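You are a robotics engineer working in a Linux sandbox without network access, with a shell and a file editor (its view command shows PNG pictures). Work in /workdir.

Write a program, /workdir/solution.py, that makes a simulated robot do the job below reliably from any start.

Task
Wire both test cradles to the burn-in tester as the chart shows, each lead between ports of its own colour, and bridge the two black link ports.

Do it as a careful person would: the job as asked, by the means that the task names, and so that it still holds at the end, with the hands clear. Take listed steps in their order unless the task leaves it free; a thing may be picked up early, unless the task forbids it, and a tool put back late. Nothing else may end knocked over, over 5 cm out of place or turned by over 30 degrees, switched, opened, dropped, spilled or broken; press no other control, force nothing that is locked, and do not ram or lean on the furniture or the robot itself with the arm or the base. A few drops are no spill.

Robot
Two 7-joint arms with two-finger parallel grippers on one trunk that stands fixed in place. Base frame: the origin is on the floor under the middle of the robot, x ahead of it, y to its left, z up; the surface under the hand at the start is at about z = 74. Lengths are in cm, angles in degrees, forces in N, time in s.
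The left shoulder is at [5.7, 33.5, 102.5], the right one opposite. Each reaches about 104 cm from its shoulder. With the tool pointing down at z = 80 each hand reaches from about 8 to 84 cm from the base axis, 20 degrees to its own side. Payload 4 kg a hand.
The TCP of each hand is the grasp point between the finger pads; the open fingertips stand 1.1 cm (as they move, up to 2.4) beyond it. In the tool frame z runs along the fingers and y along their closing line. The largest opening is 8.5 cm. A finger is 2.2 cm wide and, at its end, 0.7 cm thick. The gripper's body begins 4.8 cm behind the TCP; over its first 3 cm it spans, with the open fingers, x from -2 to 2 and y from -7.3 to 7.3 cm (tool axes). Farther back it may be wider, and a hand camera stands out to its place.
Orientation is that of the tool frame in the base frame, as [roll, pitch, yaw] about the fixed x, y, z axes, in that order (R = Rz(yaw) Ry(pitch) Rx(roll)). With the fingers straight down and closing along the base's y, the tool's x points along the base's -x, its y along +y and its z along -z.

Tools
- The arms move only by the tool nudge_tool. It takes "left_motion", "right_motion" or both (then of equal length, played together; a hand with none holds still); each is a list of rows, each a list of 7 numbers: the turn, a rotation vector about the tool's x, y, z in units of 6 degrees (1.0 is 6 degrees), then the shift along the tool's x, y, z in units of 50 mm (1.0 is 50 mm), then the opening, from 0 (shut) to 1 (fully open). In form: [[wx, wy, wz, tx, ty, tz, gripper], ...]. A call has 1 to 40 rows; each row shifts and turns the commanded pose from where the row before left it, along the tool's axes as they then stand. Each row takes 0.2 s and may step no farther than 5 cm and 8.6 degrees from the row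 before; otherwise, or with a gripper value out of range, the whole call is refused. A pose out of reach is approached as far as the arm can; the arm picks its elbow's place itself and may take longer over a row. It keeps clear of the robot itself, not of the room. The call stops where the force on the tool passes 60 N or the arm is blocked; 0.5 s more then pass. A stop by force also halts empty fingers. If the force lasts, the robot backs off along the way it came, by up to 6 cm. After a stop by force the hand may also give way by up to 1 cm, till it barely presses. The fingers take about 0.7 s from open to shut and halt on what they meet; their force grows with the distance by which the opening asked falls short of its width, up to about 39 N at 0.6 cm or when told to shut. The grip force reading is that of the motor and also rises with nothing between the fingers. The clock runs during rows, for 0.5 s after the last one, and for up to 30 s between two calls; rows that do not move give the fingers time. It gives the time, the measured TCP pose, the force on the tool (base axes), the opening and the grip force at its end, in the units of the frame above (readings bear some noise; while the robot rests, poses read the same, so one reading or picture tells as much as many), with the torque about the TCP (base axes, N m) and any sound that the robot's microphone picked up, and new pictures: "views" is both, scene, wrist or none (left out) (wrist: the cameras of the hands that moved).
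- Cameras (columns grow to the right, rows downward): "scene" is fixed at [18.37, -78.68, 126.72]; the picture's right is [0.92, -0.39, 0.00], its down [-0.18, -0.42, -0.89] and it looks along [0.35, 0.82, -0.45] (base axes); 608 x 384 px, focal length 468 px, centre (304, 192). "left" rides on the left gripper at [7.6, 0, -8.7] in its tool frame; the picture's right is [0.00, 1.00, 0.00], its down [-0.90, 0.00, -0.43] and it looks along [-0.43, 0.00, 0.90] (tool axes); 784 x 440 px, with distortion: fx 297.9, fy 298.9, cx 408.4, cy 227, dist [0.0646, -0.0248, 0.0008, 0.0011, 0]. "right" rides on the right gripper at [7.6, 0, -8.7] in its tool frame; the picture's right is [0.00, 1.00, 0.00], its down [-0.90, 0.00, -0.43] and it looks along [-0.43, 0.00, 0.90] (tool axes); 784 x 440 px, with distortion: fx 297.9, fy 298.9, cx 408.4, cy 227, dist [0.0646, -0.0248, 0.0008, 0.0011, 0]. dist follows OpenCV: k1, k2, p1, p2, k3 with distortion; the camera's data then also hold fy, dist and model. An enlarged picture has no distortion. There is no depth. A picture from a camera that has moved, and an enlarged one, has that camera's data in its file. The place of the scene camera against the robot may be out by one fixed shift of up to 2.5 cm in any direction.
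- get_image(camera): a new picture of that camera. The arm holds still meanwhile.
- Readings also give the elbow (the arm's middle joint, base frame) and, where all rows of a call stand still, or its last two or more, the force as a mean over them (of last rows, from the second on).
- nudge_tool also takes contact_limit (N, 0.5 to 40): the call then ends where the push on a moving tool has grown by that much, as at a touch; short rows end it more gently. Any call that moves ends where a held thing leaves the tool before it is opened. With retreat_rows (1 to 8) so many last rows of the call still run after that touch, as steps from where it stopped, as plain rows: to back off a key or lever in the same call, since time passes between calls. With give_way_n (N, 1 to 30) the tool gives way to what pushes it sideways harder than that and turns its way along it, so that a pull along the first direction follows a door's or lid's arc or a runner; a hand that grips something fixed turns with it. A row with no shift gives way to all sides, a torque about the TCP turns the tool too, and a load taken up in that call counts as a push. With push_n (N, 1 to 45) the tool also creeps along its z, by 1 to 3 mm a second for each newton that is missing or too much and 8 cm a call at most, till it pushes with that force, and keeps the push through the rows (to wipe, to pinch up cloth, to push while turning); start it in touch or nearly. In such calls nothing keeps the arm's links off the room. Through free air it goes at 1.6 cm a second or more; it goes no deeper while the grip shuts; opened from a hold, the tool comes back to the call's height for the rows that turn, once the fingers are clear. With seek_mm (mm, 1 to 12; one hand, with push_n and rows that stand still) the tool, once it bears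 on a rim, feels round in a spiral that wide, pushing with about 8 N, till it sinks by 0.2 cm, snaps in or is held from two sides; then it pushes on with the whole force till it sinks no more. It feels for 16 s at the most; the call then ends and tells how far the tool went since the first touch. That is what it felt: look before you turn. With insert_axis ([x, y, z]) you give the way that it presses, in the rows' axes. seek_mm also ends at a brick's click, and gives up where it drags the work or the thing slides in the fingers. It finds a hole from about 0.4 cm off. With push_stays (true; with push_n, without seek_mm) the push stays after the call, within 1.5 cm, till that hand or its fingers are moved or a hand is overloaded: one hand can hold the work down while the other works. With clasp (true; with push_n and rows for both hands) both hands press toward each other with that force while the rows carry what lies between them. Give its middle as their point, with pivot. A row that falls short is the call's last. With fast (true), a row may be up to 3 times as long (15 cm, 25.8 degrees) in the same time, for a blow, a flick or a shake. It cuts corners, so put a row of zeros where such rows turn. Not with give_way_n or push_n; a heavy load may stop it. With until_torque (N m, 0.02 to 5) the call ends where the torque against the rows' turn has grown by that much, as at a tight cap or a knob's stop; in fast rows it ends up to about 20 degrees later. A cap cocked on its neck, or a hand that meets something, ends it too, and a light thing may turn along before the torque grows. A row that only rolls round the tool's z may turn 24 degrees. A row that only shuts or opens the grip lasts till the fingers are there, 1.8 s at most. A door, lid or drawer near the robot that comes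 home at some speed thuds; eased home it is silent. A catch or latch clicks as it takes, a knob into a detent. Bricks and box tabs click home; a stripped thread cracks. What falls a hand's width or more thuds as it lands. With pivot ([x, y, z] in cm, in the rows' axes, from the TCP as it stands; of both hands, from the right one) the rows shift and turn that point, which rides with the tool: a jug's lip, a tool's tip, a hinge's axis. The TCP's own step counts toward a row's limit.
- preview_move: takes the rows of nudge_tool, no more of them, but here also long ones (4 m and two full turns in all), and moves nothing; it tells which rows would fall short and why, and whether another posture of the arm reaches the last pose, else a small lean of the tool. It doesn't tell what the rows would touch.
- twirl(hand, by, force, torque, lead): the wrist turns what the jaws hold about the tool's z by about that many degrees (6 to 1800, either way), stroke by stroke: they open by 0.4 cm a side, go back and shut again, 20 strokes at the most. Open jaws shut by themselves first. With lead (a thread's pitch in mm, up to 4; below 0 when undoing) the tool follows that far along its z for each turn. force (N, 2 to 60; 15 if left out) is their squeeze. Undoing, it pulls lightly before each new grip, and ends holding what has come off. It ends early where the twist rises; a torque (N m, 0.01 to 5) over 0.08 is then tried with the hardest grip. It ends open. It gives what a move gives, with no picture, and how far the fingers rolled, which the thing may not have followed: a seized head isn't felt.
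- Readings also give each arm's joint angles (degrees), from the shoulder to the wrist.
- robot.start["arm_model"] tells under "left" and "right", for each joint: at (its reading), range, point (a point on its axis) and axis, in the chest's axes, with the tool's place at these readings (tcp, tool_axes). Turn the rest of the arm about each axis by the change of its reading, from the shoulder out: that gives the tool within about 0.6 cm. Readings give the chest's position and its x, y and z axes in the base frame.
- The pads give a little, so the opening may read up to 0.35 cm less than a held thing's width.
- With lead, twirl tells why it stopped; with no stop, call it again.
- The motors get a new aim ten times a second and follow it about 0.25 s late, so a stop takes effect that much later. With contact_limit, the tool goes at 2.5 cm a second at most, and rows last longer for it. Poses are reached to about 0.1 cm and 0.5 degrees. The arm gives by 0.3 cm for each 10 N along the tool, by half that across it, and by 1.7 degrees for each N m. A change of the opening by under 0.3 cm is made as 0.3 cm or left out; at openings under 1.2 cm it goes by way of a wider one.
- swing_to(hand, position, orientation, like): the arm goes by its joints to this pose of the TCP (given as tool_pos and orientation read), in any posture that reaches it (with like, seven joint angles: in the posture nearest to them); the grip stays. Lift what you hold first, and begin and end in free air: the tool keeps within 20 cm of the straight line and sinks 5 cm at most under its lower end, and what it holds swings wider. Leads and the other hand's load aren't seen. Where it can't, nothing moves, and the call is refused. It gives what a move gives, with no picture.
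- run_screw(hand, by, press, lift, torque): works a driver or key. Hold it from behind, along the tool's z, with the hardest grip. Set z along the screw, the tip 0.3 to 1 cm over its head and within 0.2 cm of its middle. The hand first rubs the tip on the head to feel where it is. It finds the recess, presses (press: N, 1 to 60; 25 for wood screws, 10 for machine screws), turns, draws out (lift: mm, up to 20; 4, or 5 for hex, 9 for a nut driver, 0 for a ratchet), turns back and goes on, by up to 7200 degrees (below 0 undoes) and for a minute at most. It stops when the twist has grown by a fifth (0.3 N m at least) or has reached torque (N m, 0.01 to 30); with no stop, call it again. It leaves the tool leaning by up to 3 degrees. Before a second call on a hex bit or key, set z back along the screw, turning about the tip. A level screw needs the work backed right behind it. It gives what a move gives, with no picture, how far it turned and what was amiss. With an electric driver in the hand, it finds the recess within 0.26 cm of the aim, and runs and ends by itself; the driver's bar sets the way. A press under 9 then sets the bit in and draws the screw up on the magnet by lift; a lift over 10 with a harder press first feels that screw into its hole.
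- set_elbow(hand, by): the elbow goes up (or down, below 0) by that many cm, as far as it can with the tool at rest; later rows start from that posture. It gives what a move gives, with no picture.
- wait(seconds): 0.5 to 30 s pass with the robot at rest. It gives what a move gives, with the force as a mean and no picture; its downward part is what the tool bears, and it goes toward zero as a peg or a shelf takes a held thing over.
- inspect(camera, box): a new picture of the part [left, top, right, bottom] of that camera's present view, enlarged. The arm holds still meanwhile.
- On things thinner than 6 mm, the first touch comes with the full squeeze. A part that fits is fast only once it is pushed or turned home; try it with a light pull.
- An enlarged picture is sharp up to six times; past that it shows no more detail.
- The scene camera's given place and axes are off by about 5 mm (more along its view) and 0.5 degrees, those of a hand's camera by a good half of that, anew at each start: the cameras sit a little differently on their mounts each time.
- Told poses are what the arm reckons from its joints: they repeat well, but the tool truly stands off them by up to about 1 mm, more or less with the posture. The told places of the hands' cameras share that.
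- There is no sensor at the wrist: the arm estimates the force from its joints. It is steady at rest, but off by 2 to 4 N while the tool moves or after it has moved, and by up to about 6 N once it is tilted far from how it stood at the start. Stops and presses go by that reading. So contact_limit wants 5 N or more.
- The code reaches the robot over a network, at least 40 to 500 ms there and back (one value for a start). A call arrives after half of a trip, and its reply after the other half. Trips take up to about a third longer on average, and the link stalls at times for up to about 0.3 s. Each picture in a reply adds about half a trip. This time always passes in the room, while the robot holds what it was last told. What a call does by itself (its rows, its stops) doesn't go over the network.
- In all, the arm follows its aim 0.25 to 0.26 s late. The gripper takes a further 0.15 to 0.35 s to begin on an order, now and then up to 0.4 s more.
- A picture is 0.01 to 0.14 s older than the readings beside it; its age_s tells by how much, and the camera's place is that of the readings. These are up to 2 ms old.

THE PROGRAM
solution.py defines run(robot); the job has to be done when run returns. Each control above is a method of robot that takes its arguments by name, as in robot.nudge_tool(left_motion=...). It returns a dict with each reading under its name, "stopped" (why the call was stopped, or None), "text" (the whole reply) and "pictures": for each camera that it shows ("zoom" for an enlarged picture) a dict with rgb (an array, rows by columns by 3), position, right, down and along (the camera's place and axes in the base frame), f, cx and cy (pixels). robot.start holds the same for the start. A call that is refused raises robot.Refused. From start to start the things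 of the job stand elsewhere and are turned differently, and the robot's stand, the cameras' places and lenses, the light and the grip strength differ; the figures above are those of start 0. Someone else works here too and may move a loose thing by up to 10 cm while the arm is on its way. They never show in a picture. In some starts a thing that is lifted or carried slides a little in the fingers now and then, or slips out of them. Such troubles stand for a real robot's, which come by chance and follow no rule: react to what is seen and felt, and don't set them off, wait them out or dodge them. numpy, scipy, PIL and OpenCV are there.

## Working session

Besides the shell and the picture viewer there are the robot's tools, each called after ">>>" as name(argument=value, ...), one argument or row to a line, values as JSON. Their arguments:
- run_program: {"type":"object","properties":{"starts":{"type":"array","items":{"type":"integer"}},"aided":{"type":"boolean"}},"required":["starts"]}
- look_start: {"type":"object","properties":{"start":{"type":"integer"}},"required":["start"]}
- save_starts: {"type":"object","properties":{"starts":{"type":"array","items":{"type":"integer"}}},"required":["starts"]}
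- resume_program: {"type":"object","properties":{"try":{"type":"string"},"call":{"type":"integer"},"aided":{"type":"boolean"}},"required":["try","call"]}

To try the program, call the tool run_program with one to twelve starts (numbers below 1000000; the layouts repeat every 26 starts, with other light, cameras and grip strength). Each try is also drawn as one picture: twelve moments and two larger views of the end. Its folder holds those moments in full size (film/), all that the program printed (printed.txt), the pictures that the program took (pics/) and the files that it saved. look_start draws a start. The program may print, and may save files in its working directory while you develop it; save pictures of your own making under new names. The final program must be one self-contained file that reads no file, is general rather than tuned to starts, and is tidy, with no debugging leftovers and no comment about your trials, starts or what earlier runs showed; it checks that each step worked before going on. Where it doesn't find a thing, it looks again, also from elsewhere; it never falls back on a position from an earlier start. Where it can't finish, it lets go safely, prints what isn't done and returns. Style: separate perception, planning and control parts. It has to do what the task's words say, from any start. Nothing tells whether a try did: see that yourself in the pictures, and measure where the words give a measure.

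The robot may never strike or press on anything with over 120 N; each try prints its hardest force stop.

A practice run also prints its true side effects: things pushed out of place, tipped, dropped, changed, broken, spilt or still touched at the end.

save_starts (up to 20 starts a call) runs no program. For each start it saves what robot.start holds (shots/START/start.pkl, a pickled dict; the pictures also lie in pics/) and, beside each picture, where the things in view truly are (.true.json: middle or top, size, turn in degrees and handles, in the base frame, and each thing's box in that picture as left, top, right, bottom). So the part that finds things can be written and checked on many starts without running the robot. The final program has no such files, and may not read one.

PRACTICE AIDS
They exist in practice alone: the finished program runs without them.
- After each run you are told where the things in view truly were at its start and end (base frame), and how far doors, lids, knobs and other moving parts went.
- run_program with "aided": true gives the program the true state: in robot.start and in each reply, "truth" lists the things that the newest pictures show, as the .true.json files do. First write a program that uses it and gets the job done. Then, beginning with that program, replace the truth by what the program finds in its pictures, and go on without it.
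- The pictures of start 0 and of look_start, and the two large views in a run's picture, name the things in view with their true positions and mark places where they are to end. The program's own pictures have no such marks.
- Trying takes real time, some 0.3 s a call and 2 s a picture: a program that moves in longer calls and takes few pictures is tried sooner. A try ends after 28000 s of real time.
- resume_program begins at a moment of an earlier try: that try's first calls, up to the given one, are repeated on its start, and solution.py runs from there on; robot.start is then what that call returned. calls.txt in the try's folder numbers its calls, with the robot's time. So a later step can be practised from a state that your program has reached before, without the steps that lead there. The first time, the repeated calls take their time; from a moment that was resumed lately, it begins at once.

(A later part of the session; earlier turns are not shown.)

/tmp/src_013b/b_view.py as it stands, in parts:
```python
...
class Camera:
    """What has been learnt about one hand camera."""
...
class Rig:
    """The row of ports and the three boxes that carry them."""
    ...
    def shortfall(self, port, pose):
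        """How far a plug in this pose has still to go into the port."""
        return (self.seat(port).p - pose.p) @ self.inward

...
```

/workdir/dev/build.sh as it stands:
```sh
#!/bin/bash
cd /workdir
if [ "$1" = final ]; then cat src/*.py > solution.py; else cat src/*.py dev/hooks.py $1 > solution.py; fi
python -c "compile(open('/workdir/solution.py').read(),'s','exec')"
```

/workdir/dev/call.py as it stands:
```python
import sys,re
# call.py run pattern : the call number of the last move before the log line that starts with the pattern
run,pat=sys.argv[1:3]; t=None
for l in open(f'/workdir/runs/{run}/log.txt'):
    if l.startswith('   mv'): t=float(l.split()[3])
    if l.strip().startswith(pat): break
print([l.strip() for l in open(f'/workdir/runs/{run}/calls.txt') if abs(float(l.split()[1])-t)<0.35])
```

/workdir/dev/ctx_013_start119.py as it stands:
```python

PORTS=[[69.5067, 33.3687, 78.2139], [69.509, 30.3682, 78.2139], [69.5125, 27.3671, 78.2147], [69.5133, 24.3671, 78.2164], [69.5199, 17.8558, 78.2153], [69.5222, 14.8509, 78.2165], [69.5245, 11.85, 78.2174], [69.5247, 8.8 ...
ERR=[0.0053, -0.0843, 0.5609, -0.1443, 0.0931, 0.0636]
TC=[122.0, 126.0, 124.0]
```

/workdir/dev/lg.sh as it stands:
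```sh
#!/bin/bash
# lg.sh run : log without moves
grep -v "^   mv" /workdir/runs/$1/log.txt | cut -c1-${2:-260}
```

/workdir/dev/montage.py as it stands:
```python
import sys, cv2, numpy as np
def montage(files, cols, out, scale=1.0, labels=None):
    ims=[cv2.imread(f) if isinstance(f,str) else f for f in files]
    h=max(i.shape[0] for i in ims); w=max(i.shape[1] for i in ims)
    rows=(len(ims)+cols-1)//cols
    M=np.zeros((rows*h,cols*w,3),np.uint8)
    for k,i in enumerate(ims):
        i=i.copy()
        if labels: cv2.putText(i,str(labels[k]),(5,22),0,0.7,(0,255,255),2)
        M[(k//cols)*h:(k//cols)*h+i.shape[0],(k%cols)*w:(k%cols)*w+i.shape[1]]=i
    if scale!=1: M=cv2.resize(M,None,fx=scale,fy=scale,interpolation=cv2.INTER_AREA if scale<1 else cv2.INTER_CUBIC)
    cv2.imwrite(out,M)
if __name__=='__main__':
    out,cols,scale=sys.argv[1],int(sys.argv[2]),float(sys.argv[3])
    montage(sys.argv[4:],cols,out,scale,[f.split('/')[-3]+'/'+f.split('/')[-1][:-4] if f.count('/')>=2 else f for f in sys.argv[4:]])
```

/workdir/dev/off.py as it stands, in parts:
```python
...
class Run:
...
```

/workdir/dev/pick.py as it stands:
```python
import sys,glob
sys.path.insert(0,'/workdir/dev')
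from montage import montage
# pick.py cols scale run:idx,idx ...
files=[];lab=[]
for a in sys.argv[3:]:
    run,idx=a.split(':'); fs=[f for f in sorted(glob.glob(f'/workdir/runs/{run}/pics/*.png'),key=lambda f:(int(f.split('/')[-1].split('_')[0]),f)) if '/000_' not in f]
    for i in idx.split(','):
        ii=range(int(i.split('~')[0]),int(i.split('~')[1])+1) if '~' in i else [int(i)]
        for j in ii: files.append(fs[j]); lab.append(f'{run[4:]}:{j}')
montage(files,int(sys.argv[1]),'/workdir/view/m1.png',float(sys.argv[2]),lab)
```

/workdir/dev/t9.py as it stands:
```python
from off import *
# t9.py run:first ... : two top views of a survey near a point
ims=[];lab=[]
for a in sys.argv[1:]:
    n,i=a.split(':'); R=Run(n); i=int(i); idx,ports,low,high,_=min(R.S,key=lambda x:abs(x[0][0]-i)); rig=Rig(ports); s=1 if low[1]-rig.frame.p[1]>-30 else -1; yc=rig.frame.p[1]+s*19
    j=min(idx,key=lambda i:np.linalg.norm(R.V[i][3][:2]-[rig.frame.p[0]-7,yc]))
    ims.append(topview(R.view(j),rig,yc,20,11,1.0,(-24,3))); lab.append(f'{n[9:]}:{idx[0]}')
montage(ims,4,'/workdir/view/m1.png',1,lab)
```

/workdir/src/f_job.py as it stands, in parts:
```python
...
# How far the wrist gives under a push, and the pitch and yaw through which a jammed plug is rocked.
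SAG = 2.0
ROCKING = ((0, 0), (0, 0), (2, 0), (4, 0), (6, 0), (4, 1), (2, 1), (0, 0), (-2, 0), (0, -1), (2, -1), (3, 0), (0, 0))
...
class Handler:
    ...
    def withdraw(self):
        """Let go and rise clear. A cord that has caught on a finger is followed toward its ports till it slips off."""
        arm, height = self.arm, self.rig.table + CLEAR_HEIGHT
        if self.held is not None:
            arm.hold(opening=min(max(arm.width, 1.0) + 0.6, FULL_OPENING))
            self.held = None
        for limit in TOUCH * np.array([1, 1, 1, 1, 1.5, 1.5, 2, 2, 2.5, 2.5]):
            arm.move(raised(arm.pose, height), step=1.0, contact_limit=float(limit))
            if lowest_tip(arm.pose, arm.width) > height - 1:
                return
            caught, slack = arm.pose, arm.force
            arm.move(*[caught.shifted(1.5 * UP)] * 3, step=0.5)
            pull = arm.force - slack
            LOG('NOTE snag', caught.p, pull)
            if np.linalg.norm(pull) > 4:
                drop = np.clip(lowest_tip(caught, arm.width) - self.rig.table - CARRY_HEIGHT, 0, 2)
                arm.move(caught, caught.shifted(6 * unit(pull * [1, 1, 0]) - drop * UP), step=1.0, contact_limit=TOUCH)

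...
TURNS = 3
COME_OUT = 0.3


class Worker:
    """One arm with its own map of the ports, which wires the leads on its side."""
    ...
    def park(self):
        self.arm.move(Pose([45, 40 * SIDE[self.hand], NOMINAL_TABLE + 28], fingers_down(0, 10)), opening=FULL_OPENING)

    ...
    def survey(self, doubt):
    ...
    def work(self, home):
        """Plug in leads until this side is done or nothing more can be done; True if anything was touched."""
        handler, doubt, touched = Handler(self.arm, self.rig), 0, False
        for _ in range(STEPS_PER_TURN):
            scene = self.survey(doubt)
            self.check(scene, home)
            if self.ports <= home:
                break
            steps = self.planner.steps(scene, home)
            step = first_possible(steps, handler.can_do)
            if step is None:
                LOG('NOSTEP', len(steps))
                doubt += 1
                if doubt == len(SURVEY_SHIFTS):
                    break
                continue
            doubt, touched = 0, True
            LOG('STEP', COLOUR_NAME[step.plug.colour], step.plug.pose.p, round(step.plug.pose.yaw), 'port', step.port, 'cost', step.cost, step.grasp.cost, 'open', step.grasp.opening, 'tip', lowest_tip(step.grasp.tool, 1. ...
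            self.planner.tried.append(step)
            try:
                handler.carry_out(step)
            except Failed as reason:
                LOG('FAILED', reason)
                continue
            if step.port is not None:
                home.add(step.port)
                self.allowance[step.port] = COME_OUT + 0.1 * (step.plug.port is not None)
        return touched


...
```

```bash
cd /workdir/runs/022_start127; sed 's/   mv . t [0-9.]* //; s/contact_limit/cl/; s/j7 [-0-9.]*//; s/insert_axis[^}]*//' log.txt | cut -c1-170
```

```text
5 {'cl': 34.0} [66.79, 35.44, 80.12] [-179.9, 9.8, 179.8] F [-29.7, 3.0, 4.7] w 1.28  []
  HOME 1 0.18 False [-29.7, 3.0, 4.7]
3 {} [66.76, 35.44, 80.09] [-179.8, 11.3, 179.9] F [-2.7, 3.1, -5.2] w 1.28  []
26 {'push_n': 20, '} [67.28, 35.44, 80.17] [-179.9, 10.9, 179.8] F [-17.3, 4.1, -0.6] w 1.32  ['heard: snap']
NOTE rock 20 -0.34 True
2 {} [67.26, 35.44, 80.14] [-179.8, 11.5, 180.0] F [-4.4, 4.9, -6.7] w 1.28  []
RESULT True
3 {'cl': 34.0} [67.23, 35.43, 80.09] [179.9, 12.4, 180.0] F [-17.4, 3.3, -1.2] w 1.28  []
  HOME 1 -0.34 False [-17.4, 3.3, -1.2]
2 {} [67.2, 35.43, 80.06] [-180.0, 13.1, -179.9] F [-3.9, 3.5, -5.9] w 1.28  []
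26 {'push_n': 20, '} [67.37, 35.45, 80.06] [179.9, 13.0, 179.9] F [-19.4, 3.2, 0.8] w 1.28  []
NOTE rock 20 -0.5 False
2 {} [67.35, 35.45, 80.04] [-179.9, 13.6, 180.0] F [-0.7, 2.6, -4.7] w 1.28  []
2 {} [67.42, 35.42, 80.12] [179.8, 14.0, 179.9] F [-1.1, 2.7, -3.5] w 1.89  []
2 {'cl': 9.0} [66.7, 35.51, 79.87] [-179.7, 10.1, -180.0] F [1.5, 3.0, -2.4] w 1.89  []
2 {} [66.65, 35.46, 79.9] [-179.7, 10.0, 179.9] F [-1.1, 0.6, -0.5] w 1.28  []
26 {'push_n': 24, '} [66.91, 35.46, 79.81] [-179.6, 8.7, 179.9] F [-21.5, 1.2, 4.4] w 1.28  []
NOTE rock 24 0.28 False
2 {} [66.89, 35.47, 79.78] [-179.5, 9.3, 179.9] F [-6.2, 0.4, -1.1] w 1.28  []
2 {} [67.04, 35.58, 79.9] [-179.8, 9.8, 179.9] F [0.2, 2.9, -0.6] w 1.89  []
1 {'cl': 9.0} [66.7, 35.54, 79.82] [179.9, 10.2, 179.8] F [1.5, 1.8, -2.3] w 1.89  []
2 {} [66.7, 35.45, 79.84] [180.0, 10.1, 179.8] F [0.9, 1.3, -2.4] w 1.28  []
26 {'push_n': 30, '} [67.26, 35.45, 79.65] [179.9, 8.3, 179.7] F [-27.8, 2.1, 5.6] w 1.28  []
NOTE rock 30 -0.01 False
3 {} [67.22, 35.45, 79.61] [180.0, 9.4, 179.9] F [-3.1, 1.4, -2.5] w 1.28  []
RESULT False
8 {} [64.45, 35.58, 79.74] [179.9, 10.2, 179.9] F [0.5, 1.8, -0.7] w 1.28  ['heard: pop']
  sight 0 q 0.6 [0.11, 0.06, 0.07] [0.01, -1.06, -0.06]
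  hole [379.52, 370.72]
2 {'cl': 9.0} [64.97, 35.31, 79.74] [-179.9, 9.1, 179.9] F [-0.5, 2.9, -1.1] w 1.28  []
5 {'cl': 9.0} [66.03, 35.48, 79.68] [-179.8, 8.8, 179.8] F [-3.4, 0.3, -2.0] w 1.28  []
  gap -0.51 [-3.4, 0.3, -2.0]
8 {'cl': 34.0} [67.2, 35.45, 79.63] [-179.9, 9.6, 179.9] F [-22.8, 1.3, 3.2] w 1.28  ['heard: snap']
  HOME 1 -0.1 True [-22.8, 1.3, 3.2]
2 {} [67.18, 35.44, 79.6] [-179.8, 10.3, -179.9] F [-3.1, 1.3, -1.0] w 1.28  []
RESULT True
2 {} [67.18, 35.45, 79.6] [-179.7, 10.3, 180.0] F [0.7, 2.7, -0.7] w 1.89  []
17 {'cl': 9.0} [64.27, 35.57, 95.7] [-179.6, 11.0, -179.9] F [0.9, 3.7, -2.3] w 1.89  []
```

```bash
cd /workdir; python - <<'E'
def sub(f,a,b):
    s=open(f).read(); assert s.count(a)==1,(f,a,s.count(a)); open(f,'w').write(s.replace(a,b))
J='src/f_job.py'
sub(J,'''                self.allowance[step.port] = COME_OUT + 0.1 * (step.plug.port is not None)
''','''                if step.plug.port is not None:
                    self.allowance[step.port] = COME_OUT + max(self.rig.shortfall(step.port, step.plug.pose), 0)
''')
sub(J,'COME_OUT = 0.3\n','COME_OUT = 0.4\n')
E
cd dev; python call.py 013_start119 "SCENE 151"; python call.py 013_start128 "SCENE 204"; python - <<'E'
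from off import *
for run,first in (('013_start128',204),):
    R=Run(run); s=next(s for s in R.S if s[0][0]==first); v=R.V[first]
    open(f'ctx_{run}.py','w').write(f'\nPORTS={s[1].round(4).tolist()}\nERR={v[1].round(4).tolist()}\nTC={v[2].tolist()}\n')
E
cat > x4.py <<'E'

STEPS_PER_TURN=3
def run(robot):
    w=Worker(robot,'left'); w.rig=Rig(PORTS); w.arm.camera=Camera(np.array(ERR),np.array(TC))
    home=set(w.survey(0).seated)
    w.work(home); w.park()
E
./build.sh "dev/ctx_013_start119.py dev/x4.py"
```

```text
['476 818.0 s nudge_tool', '477 818.1 s get_image']
['640 1248.5 s nudge_tool', '641 1248.8 s get_image']
```

>>> resume_program(
  try="013_start119",
  call=477,
)

```text
start 119: the program ran to its end; ended at 1001 s after 100 calls; force stops 0; side effects: none; picture: runs/023_start119/film.png
truly, at the start (base frame, cm): red test lead middle [47.3, 27.6, 74.3]; red test plug middle [59.0, 28.9, 74.6], turned -91.0 degrees; red test plug middle [58.1, 24.9, 74.6], turned -95.0 degrees; blue test lead middle [48.9, 13.3, 74.3]; blue test plug middle [60.7, 12.6, 74.6], turned -103.0 degrees; blue test plug middle [59.1, 8.9, 74.6], turned -103.0 degrees; green test lead middle [45.9, 39.3, 74.3]; green test plug middle [57.6, 37.1, 74.6], turned -110.0 degrees; green test plug middle [55.5, 33.6, 74.6], turned -110.0 degrees; yellow test lead middle [41.8, 21.7, 74.3]; yellow test plug middle [53.2, 21.0, 74.6], turned -106.0 degrees; yellow test plug middle [52.4, 17.0, 74.6], turned -106.0 degrees; red test lead middle [50.6, -21.8, 74.3]; red test plug middle [61.9, -18.1, 74.6], turned -81.0 degrees; red test plug middle [61.7, -22.2, 74.6], turned -81.0 degrees; blue test lead middle [50.4, -5.6, 74.3]
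truly, at the end (base frame, cm): red test lead middle [57.8, 25.5, 76.3]; red test plug middle [68.3, 33.5, 78.2], turned -90.0 degrees; red test plug middle [68.3, 18.0, 78.2], turned -90.0 degrees; blue test lead middle [57.8, 22.6, 76.4]; blue test plug middle [68.3, 30.5, 78.2], turned -90.0 degrees; blue test plug middle [68.3, 15.0, 78.2], turned -90.0 degrees; green test lead middle [57.7, 19.6, 76.4]; green test plug middle [68.3, 27.5, 78.2], turned -90.0 degrees; green test plug middle [68.3, 12.0, 78.2], turned -90.0 degrees; yellow test lead middle [59.0, 16.6, 76.0]; yellow test plug middle [68.3, 24.5, 78.2], turned -90.0 degrees; yellow test plug middle [68.3, 9.0, 78.2], turned -90.0 degrees; red test lead middle [50.6, -21.8, 74.3]; red test plug middle [61.9, -18.1, 74.6], turned -81.0 degrees; red test plug middle [61.7, -22.2, 74.6], turned -81.0 degrees; blue test lead middle [50.4, -5.6, 74.3]
```

```bash
cd /workdir/dev; bash lg.sh 023_start119 200; grep -A12 -m1 "^  ready" ../runs/023_start119/log.txt | grep -o " w [0-9.]*" | tr '\n' ' '; python pick.py 4 0.5 023_start119:12~15
```

```text
SCENE 0 cpu 2.74 wall 68270 blu(61.3,-6.6,0.8|6 q0.94) blu(61.6,-2.5,0.7|6 q0.88) gre(55.2,33.6,0.8|-19 q0.99) gre(57.3,37.1,0.8|-19 q0.99) yel(59.6,-10.3,0.8|0 q0.91 single) yel(59.2,25.0,0.9|18 q0.8
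SCENE 6 cpu 2.71 wall 68285 blu(61.3,-6.6,0.7|6 q0.95) blu(61.6,-2.6,0.7|6 q0.89) gre(55.2,33.6,0.8|-19 q0.99) gre(57.3,37.1,0.8|-19 q0.99) yel(59.6,-10.3,0.8|0 q0.88 single) yel(59.2,25.0,1.0|18 q0.8
OUT
  plan cpu 0.9 1264
STEP yellow [59.23, 25.03, 75.0] 18 port 3 cost -14.0 0.0 open 2.6 tip 0.5 entry None place [57.33, 24.42, 75.0] tow False rank 0
  ready 12 q 0.91 [-0.05, 0.04, 0.0] 1.65
  sight 13 q 0.55 [-0.02, -0.12, -0.02] [-0.01, 0.19, 0.07]
  sight 14 q 0.7 [-0.0, 0.01, -0.02] [0.02, 0.26, -0.12]
  hole [394.17, 326.14]
  gap -0.5 [-3.1, 0.3, 3.3]
  HOME 3 0.14 True [-26.5, 2.3, 13.2]
SCENE 15 cpu 2.31 wall 68348 blu(61.3,-6.6,0.7|6 q0.95) blu(61.6,-2.6,0.7|6 q0.89) gre(55.2,33.6,0.7|-19 q0.99) gre(57.3,37.1,0.7|-19 q0.99) yel(59.6,-10.3,0.7|0 q0.89 single)
OUT
  plan cpu 0.41 752
STEP green [55.21, 33.6, 74.73] -19 port 6 cost 0.0 0.37 open 2.6 tip 0.15 entry None place [53.32, 34.27, 74.65] tow False rank 0
  ready 21 q 1.0 [-0.03, 0.02, -0.0] -0.5
  sight 22 q 0.55 [-0.11, -0.13, -0.03] [-0.03, -0.23, 0.19]
  sight 23 q 0.65 [0.01, -0.02, -0.0] [0.02, -0.23, -0.13]
  hole [392.6, 319.56]
  gap -0.4 [-2.0, 0.6, 1.4]
  HOME 6 0.03 True [-28.7, 4.7, 12.2]
SCENE 24 cpu 2.27 wall 68418 blu(61.3,-6.6,0.7|6 q0.94) blu(61.6,-2.6,0.7|6 q0.87) gre(58.1,36.4,0.8|57 q0.98) yel(59.6,-10.3,0.7|0 q0.90 single)
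OUT
  plan cpu 0.33 512
STEP green [58.14, 36.38, 74.76] 58 port 2 cost -14.0 0.0 open 2.6 tip 0.15 entry None place [57.07, 34.7, 74.65] tow False rank 0
  ready 30 q 0.93 [0.02, -0.03, -0.0] -0.12
  sight 31 q 0.65 [-0.0, -0.07, -0.01] [-0.02, -0.01, 0.1]
  sight 32 q 0.65 [0.12, -0.1, 0.04] [-0.0, -0.4, 0.01]
  hole [392.93, 325.67]
  gap -0.46 [-1.3, 0.0, 4.2]
  HOME 2 0.02 True [-25.0, -0.1, 11.9]
 w 2.6  w 1.4  w 1.4  w 1.4  w 1.4  w 1.35  w 1.32 
```

View /workdir/view/m1.png

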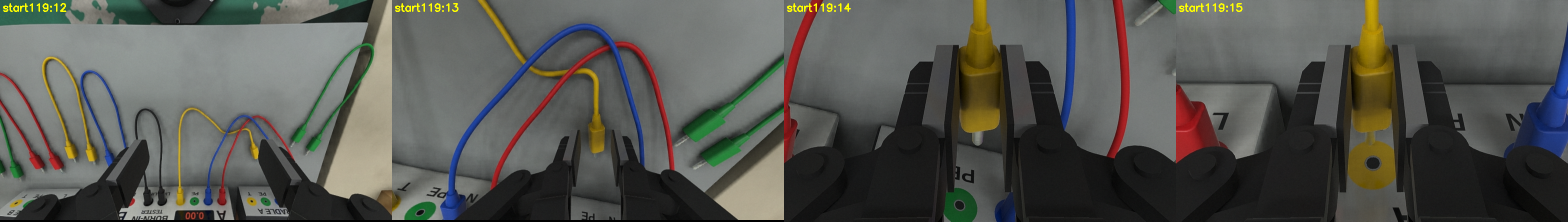

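```bash
cd /workdir/runs; python - <<'E'
import glob,re,numpy as np
R=[]
for d in sorted(glob.glob('01[13]_*')):
    g=None
    for l in open(d+'/log.txt'):
        if l.startswith('   mv'): m=re.search(r'\} \[(.*?)\] \[(.*?)\]',l); p=eval(m[1]); o=eval(m[2]); h=l.split()[1]
        if l.startswith('  gap'): g=np.array(eval(l[l.index('['):])); o0=o
        if l.startswith('  seek'): g=None
        if l.startswith('  HOME') and g is not None:
            f=np.array(eval(l[l.index('['):]))-g
            if f[0]<-12: R.append((p[0],p[1]*(1 if h=='l' else -1),f[1]/-f[0]*(1 if h=='l' else -1),f[2]/-f[0],(o[1]-o0[1])/-f[0]*24,g[2]))
            g=None
R=np.array(R)
for x in (57,62,67):
    for y in ((-20,0),(0,12),(12,24),(24,50)):
        m=(abs(R[:,0]-x)<2.5)&(R[:,1]>=y[0])&(R[:,1]<y[1])
        if m.any(): print(x,y,m.sum(),R[m,2:].mean(0).round(2),R[m,2:].std(0).round(2))
E
cd ../dev; sed -i 's/STEPS_PER_TURN=3/STEPS_PER_TURN=2/' x4.py; ./build.sh "dev/ctx_013_start128.py dev/x4.py"
```

```text
57 (-20, 0) 1 [ 0.37  0.27 -1.4   1.9 ] [0. 0. 0. 0.]
57 (0, 12) 5 [ 0.23  0.36 -1.27  0.92] [0.06 0.09 0.18 1.85]
57 (12, 24) 7 [ 0.11  0.34 -1.46  0.96] [0.06 0.06 0.28 1.14]
57 (24, 50) 3 [-0.04  0.31 -1.49  0.63] [0.03 0.04 0.   0.66]
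62 (-20, 0) 18 [ 0.32  0.3  -1.27  1.36] [0.06 0.06 0.25 1.38]
62 (0, 12) 73 [ 0.23  0.29 -1.41  2.11] [0.06 0.07 0.24 1.41]
62 (12, 24) 58 [ 0.14  0.29 -1.48  2.  ] [0.08 0.1  0.26 1.43]
62 (24, 50) 56 [ 0.04  0.31 -1.56  1.73] [0.06 0.09 0.28 1.5 ]
67 (-20, 0) 13 [ 0.33  0.29 -1.54  2.03] [0.05 0.04 0.25 1.25]
67 (0, 12) 49 [ 0.24  0.27 -1.43  1.84] [0.06 0.05 0.24 1.66]
67 (12, 24) 59 [ 0.15  0.28 -1.51  1.55] [0.06 0.06 0.28 1.62]
67 (24, 50) 39 [ 0.02  0.26 -1.63  1.04] [0.07 0.12 0.3  1.77]
```

>>> resume_program(
  try="013_start128",
  call=641,
)

```text
start 128: the program ran to its end; ended at 1389 s after 71 calls; force stops 0; side effects: none; picture: runs/024_start128/film.png
truly, at the start (base frame, cm): red test lead middle [41.3, 34.3, 74.3]; red test plug middle [53.2, 33.4, 74.6], turned -104.0 degrees; red test plug middle [51.4, 29.7, 74.6], turned -104.0 degrees; blue test lead middle [47.7, 17.5, 74.5]; blue test plug middle [59.8, 17.7, 74.7], turned -101.0 degrees; blue test plug middle [57.5, 11.9, 74.7], turned -107.0 degrees; green test lead middle [53.4, 38.7, 74.3]; green test plug middle [64.6, 42.7, 74.6], turned -80.0 degrees; green test plug middle [64.5, 38.6, 74.6], turned -80.0 degrees; yellow test lead middle [50.5, 19.3, 74.3]; yellow test plug middle [59.3, 27.4, 74.6], turned -58.0 degrees; yellow test plug middle [60.8, 23.6, 74.6], turned -57.0 degrees; red test lead middle [45.1, -13.0, 74.4]; red test plug middle [56.3, -13.8, 74.6], turned -104.0 degrees; red test plug middle [56.1, -16.6, 74.6], turned -102.0 degrees; blue test lead middle [46.7, -0.4, 74.3]
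truly, at the end (base frame, cm): red test lead middle [41.1, 34.0, 74.3]; red test plug middle [53.2, 33.3, 74.7], turned -101.0 degrees; red test plug middle [51.2, 30.3, 74.6], turned -97.0 degrees; blue test lead middle [59.2, 27.7, 77.1]; blue test plug middle [68.3, 35.5, 78.2], turned 89.0 degrees; blue test plug middle [68.3, 20.0, 78.2], turned 90.0 degrees; green test lead middle [55.2, 26.8, 75.9]; green test plug middle [59.7, 41.6, 74.7], turned -55.0 degrees; green test plug middle [68.3, 17.0, 78.2], turned -90.0 degrees; yellow test lead middle [57.8, 21.5, 76.2]; yellow test plug middle [68.3, 29.5, 78.2], turned -90.0 degrees; yellow test plug middle [68.3, 14.0, 78.2], turned -90.0 degrees; red test lead middle [45.1, -13.0, 74.4]; red test plug middle [56.3, -13.8, 74.6], turned -104.0 degrees; red test plug middle [56.1, -16.6, 74.6], turned -102.0 degrees; blue test lead middle [46.2, -0.4, 74.3]
```

```bash
cd /workdir/dev; bash lg.sh 024_start128 200; grep -A12 -m1 "^  ready" ../runs/024_start128/log.txt | grep -o " w [0-9.]*" | tr '\n' ' '; python pick.py 4 0.5 024_start128:13~16
```

```text
SCENE 0 cpu 3.3 wall 69643 red(53.0,33.3,0.7|-9 q0.98) red(51.0,30.2,0.7|-6 q0.94) blu(57.3,2.3,0.6|2 q0.95) blu(57.6,-2.2,0.6|3 q0.88) blu(48.4,26.1,0.7|108 q0.87) gre(59.5,41.7,0.7|3 q0.98) gre(59.4
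SCENE 6 cpu 3.28 wall 69659 red(53.0,33.3,0.7|-9 q0.98) red(51.0,30.2,0.7|-6 q0.94) blu(57.3,2.2,0.6|1 q0.87) blu(57.6,-2.2,0.6|3 q0.84) blu(48.4,26.1,0.6|108 q0.78) gre(59.5,41.7,0.7|3 q0.99) gre(59.
OUT
  plan cpu 0.73 1520
STEP blue [48.42, 26.14, 74.65] 108 port 1 cost -14.0 0.0 open 2.6 tip 0.15 entry None place [49.03, 24.23, 74.64] tow False rank 0
  ready 12 q 0.59 [0.23, 0.08, 0.0] 1.96
  sight 13 q 0.8 [-0.08, -0.07, -0.0] [-0.02, -0.85, 0.15]
  sight 14 q 0.7 [0.07, -0.07, 0.04] [-0.11, -0.92, 0.74]
  hole [399.24, 321.19]
  gap -0.47 [-2.4, -2.4, -0.5]
  HOME 1 -0.45 True [-15.4, -0.4, 2.1]
SCENE 15 cpu 3.04 wall 69726 red(53.0,33.3,0.7|-10 q0.99) red(51.0,30.2,0.7|-6 q0.96) blu(57.3,2.2,0.6|2 q0.97) blu(57.6,-2.2,0.6|3 q0.92) gre(59.5,41.7,0.7|3 q0.97) gre(59.4,38.0,0.7|6 q0.91) yel(59.
OUT
  plan cpu 0.75 1432
STEP green [59.43, 37.96, 74.7] 7 port 6 cost 0.0 0.0 open 2.6 tip 0.15 entry None place [57.44, 37.73, 74.64] tow False rank 0
  ready 21 q 1.0 [0.01, -0.02, -0.0] 0.37
  sight 22 q 0.7 [-0.02, -0.15, -0.02] [-0.03, -0.06, 0.15]
  sight 23 q 0.65 [0.03, 0.03, 0.01] [0.02, -0.26, -0.14]
  hole [391.66, 309.26]
  gap -0.48 [-1.1, 0.5, 0.0]
  HOME 6 -0.02 True [-24.1, 5.3, 9.7]
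 w 2.63  w 1.51  w 1.51  w 1.51  w 1.51  w 1.51  w 1.3 
```

View /workdir/view/m1.png

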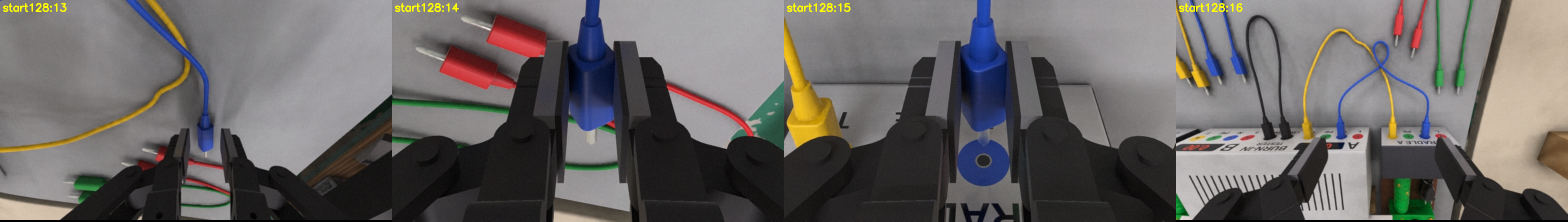

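```bash
cd /workdir; sed -i 's/^SAG = 2.0/SAG = 1.5/' src/f_job.py; cd dev; python sum.py 013_start127 -v | sed -n 14,36p | cut -c1-75; python t9.py 013_start127:124 013_start127:136 013_start127:154 013_start127:172 013_start127:204 013_start127:210 013_start118:284 013_start118:346
```

```text
  91 red(50,24|2)>4 g0.6 SEEK-1.35 home100(0.16,0.1)T
  101 red(53,34|67)>0 g0.5
  111 blu(59,18|-13)>1 g0.0 home120(0.19,0.7)F NOTE regrip home121(-0.19,0.
  124 blu(63,10|-62)>(58,13) g0.1 NOTE taut False 2.28 [-0.6, 2.1, -0.5] OU
  130 bla(59,10|-28)>(58,12) g0.1 OUT (7, np.float64(0.28))
  136 bla(59,11|-22)>(58,10) g0.1 OUT (7, np.float64(0.42))
  142 bla(58,10|-24)>(54,10) g0.1 NOTE taut False 0.89 [-0.3, 2.3, -2.3]
  148 blu(63,10|-63)>(63,7) g0.1
  154 bla(58,10|-23)>(56,14) g0.1 NOTE taut False 0.97 [-0.4, 2.2, -2.0]
  160 blu(62,9|-65)>(62,5) g0.1
  166 bla(58,10|-24)>(57,9) g1.1 e[0.3,1.9]
  172 blu(62,9|-66)>(62,7) g1.1 e[1.8,-0.7] NOTE taut False 1.04 [-1.3, 1.6
  178 blu(62,8|-67)>(62,7) g0.1
  184 yel(68,14|0)>7 g0.0 home190(0.23,0.08)F NOTE pull 0.23 9.7 home191(0.
  192 bla(58,10|-25)>(58,12) g1.1 e[0.3,1.9] OUT (7, np.float64(0.34))
  198 bla(58,11|-23)>(57,12) g0.1
  204 blu(62,9|-66)>(61,8) g0.1 r24 NOTE taut False 1.62 [-1.0, 3.8, -1.8] 
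  210 blu(62,9|-67)>5 g2.0 r3
  228 red(61,-12|-3)>(59,-12) g0.0
  234 yel(60,-5|1)>13 g0.4
  244 red(60,-12|-6)>(58,-13) g0.0
  250 red(59,-13|-10)>(57,-11) g0.1
  256 red(58,-12|-10)>(57,-12) g0.1
```

View /workdir/view/m1.png

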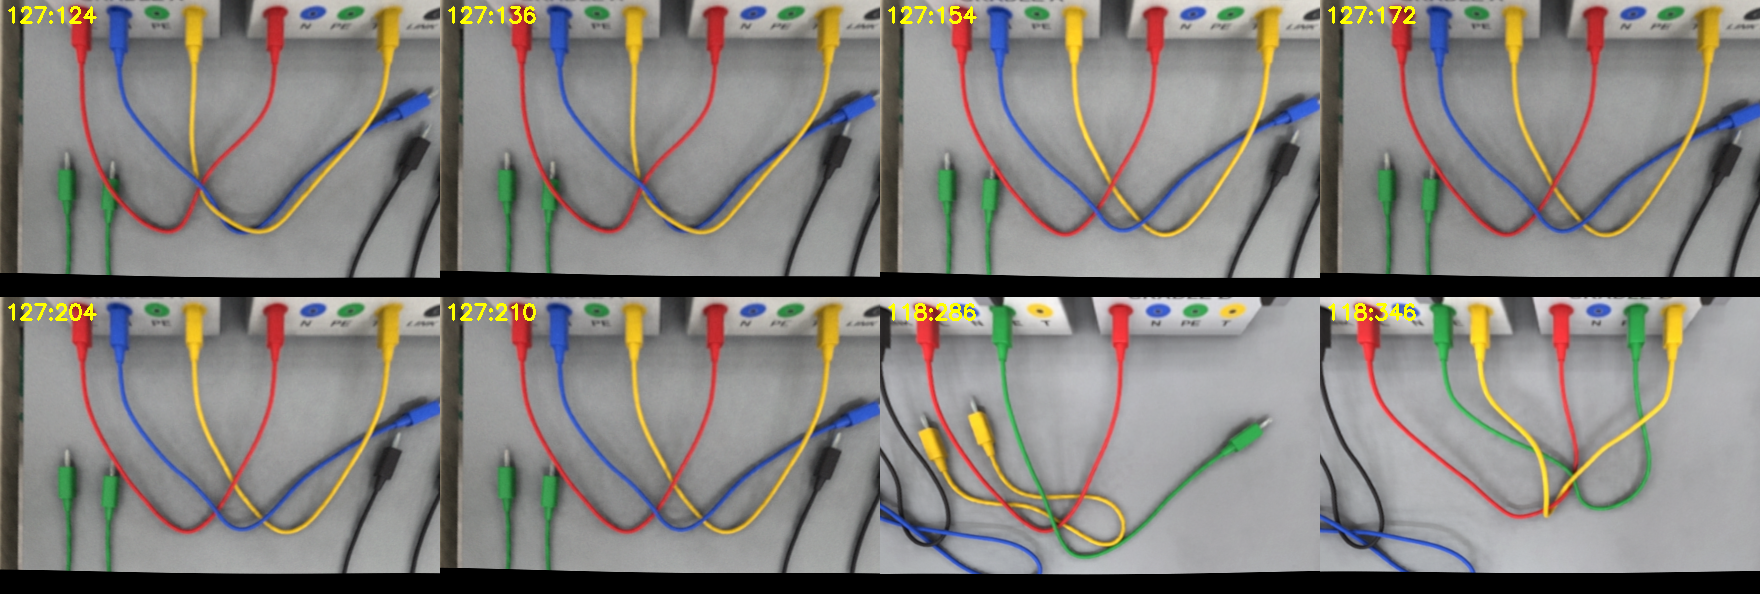

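```bash
cd /workdir && ls && cat dev/build.sh && wc -l src/*.py && ls -d */ | head -80
```

```text
dev
pics
runs
shots
solution.py
src
start0
view
#!/bin/bash
cd /workdir
if [ "$1" = final ]; then cat src/*.py > solution.py; else cat src/*.py dev/hooks.py $1 > solution.py; fi
python -c "compile(open('/workdir/solution.py').read(),'s','exec')"
  157 src/a_model.py
  240 src/b_view.py
  325 src/c_leads.py
  470 src/d_plan.py
   83 src/e_arm.py
  389 src/f_job.py
 1664 total
dev/
pics/
runs/
shots/
src/
start0/
view/
```

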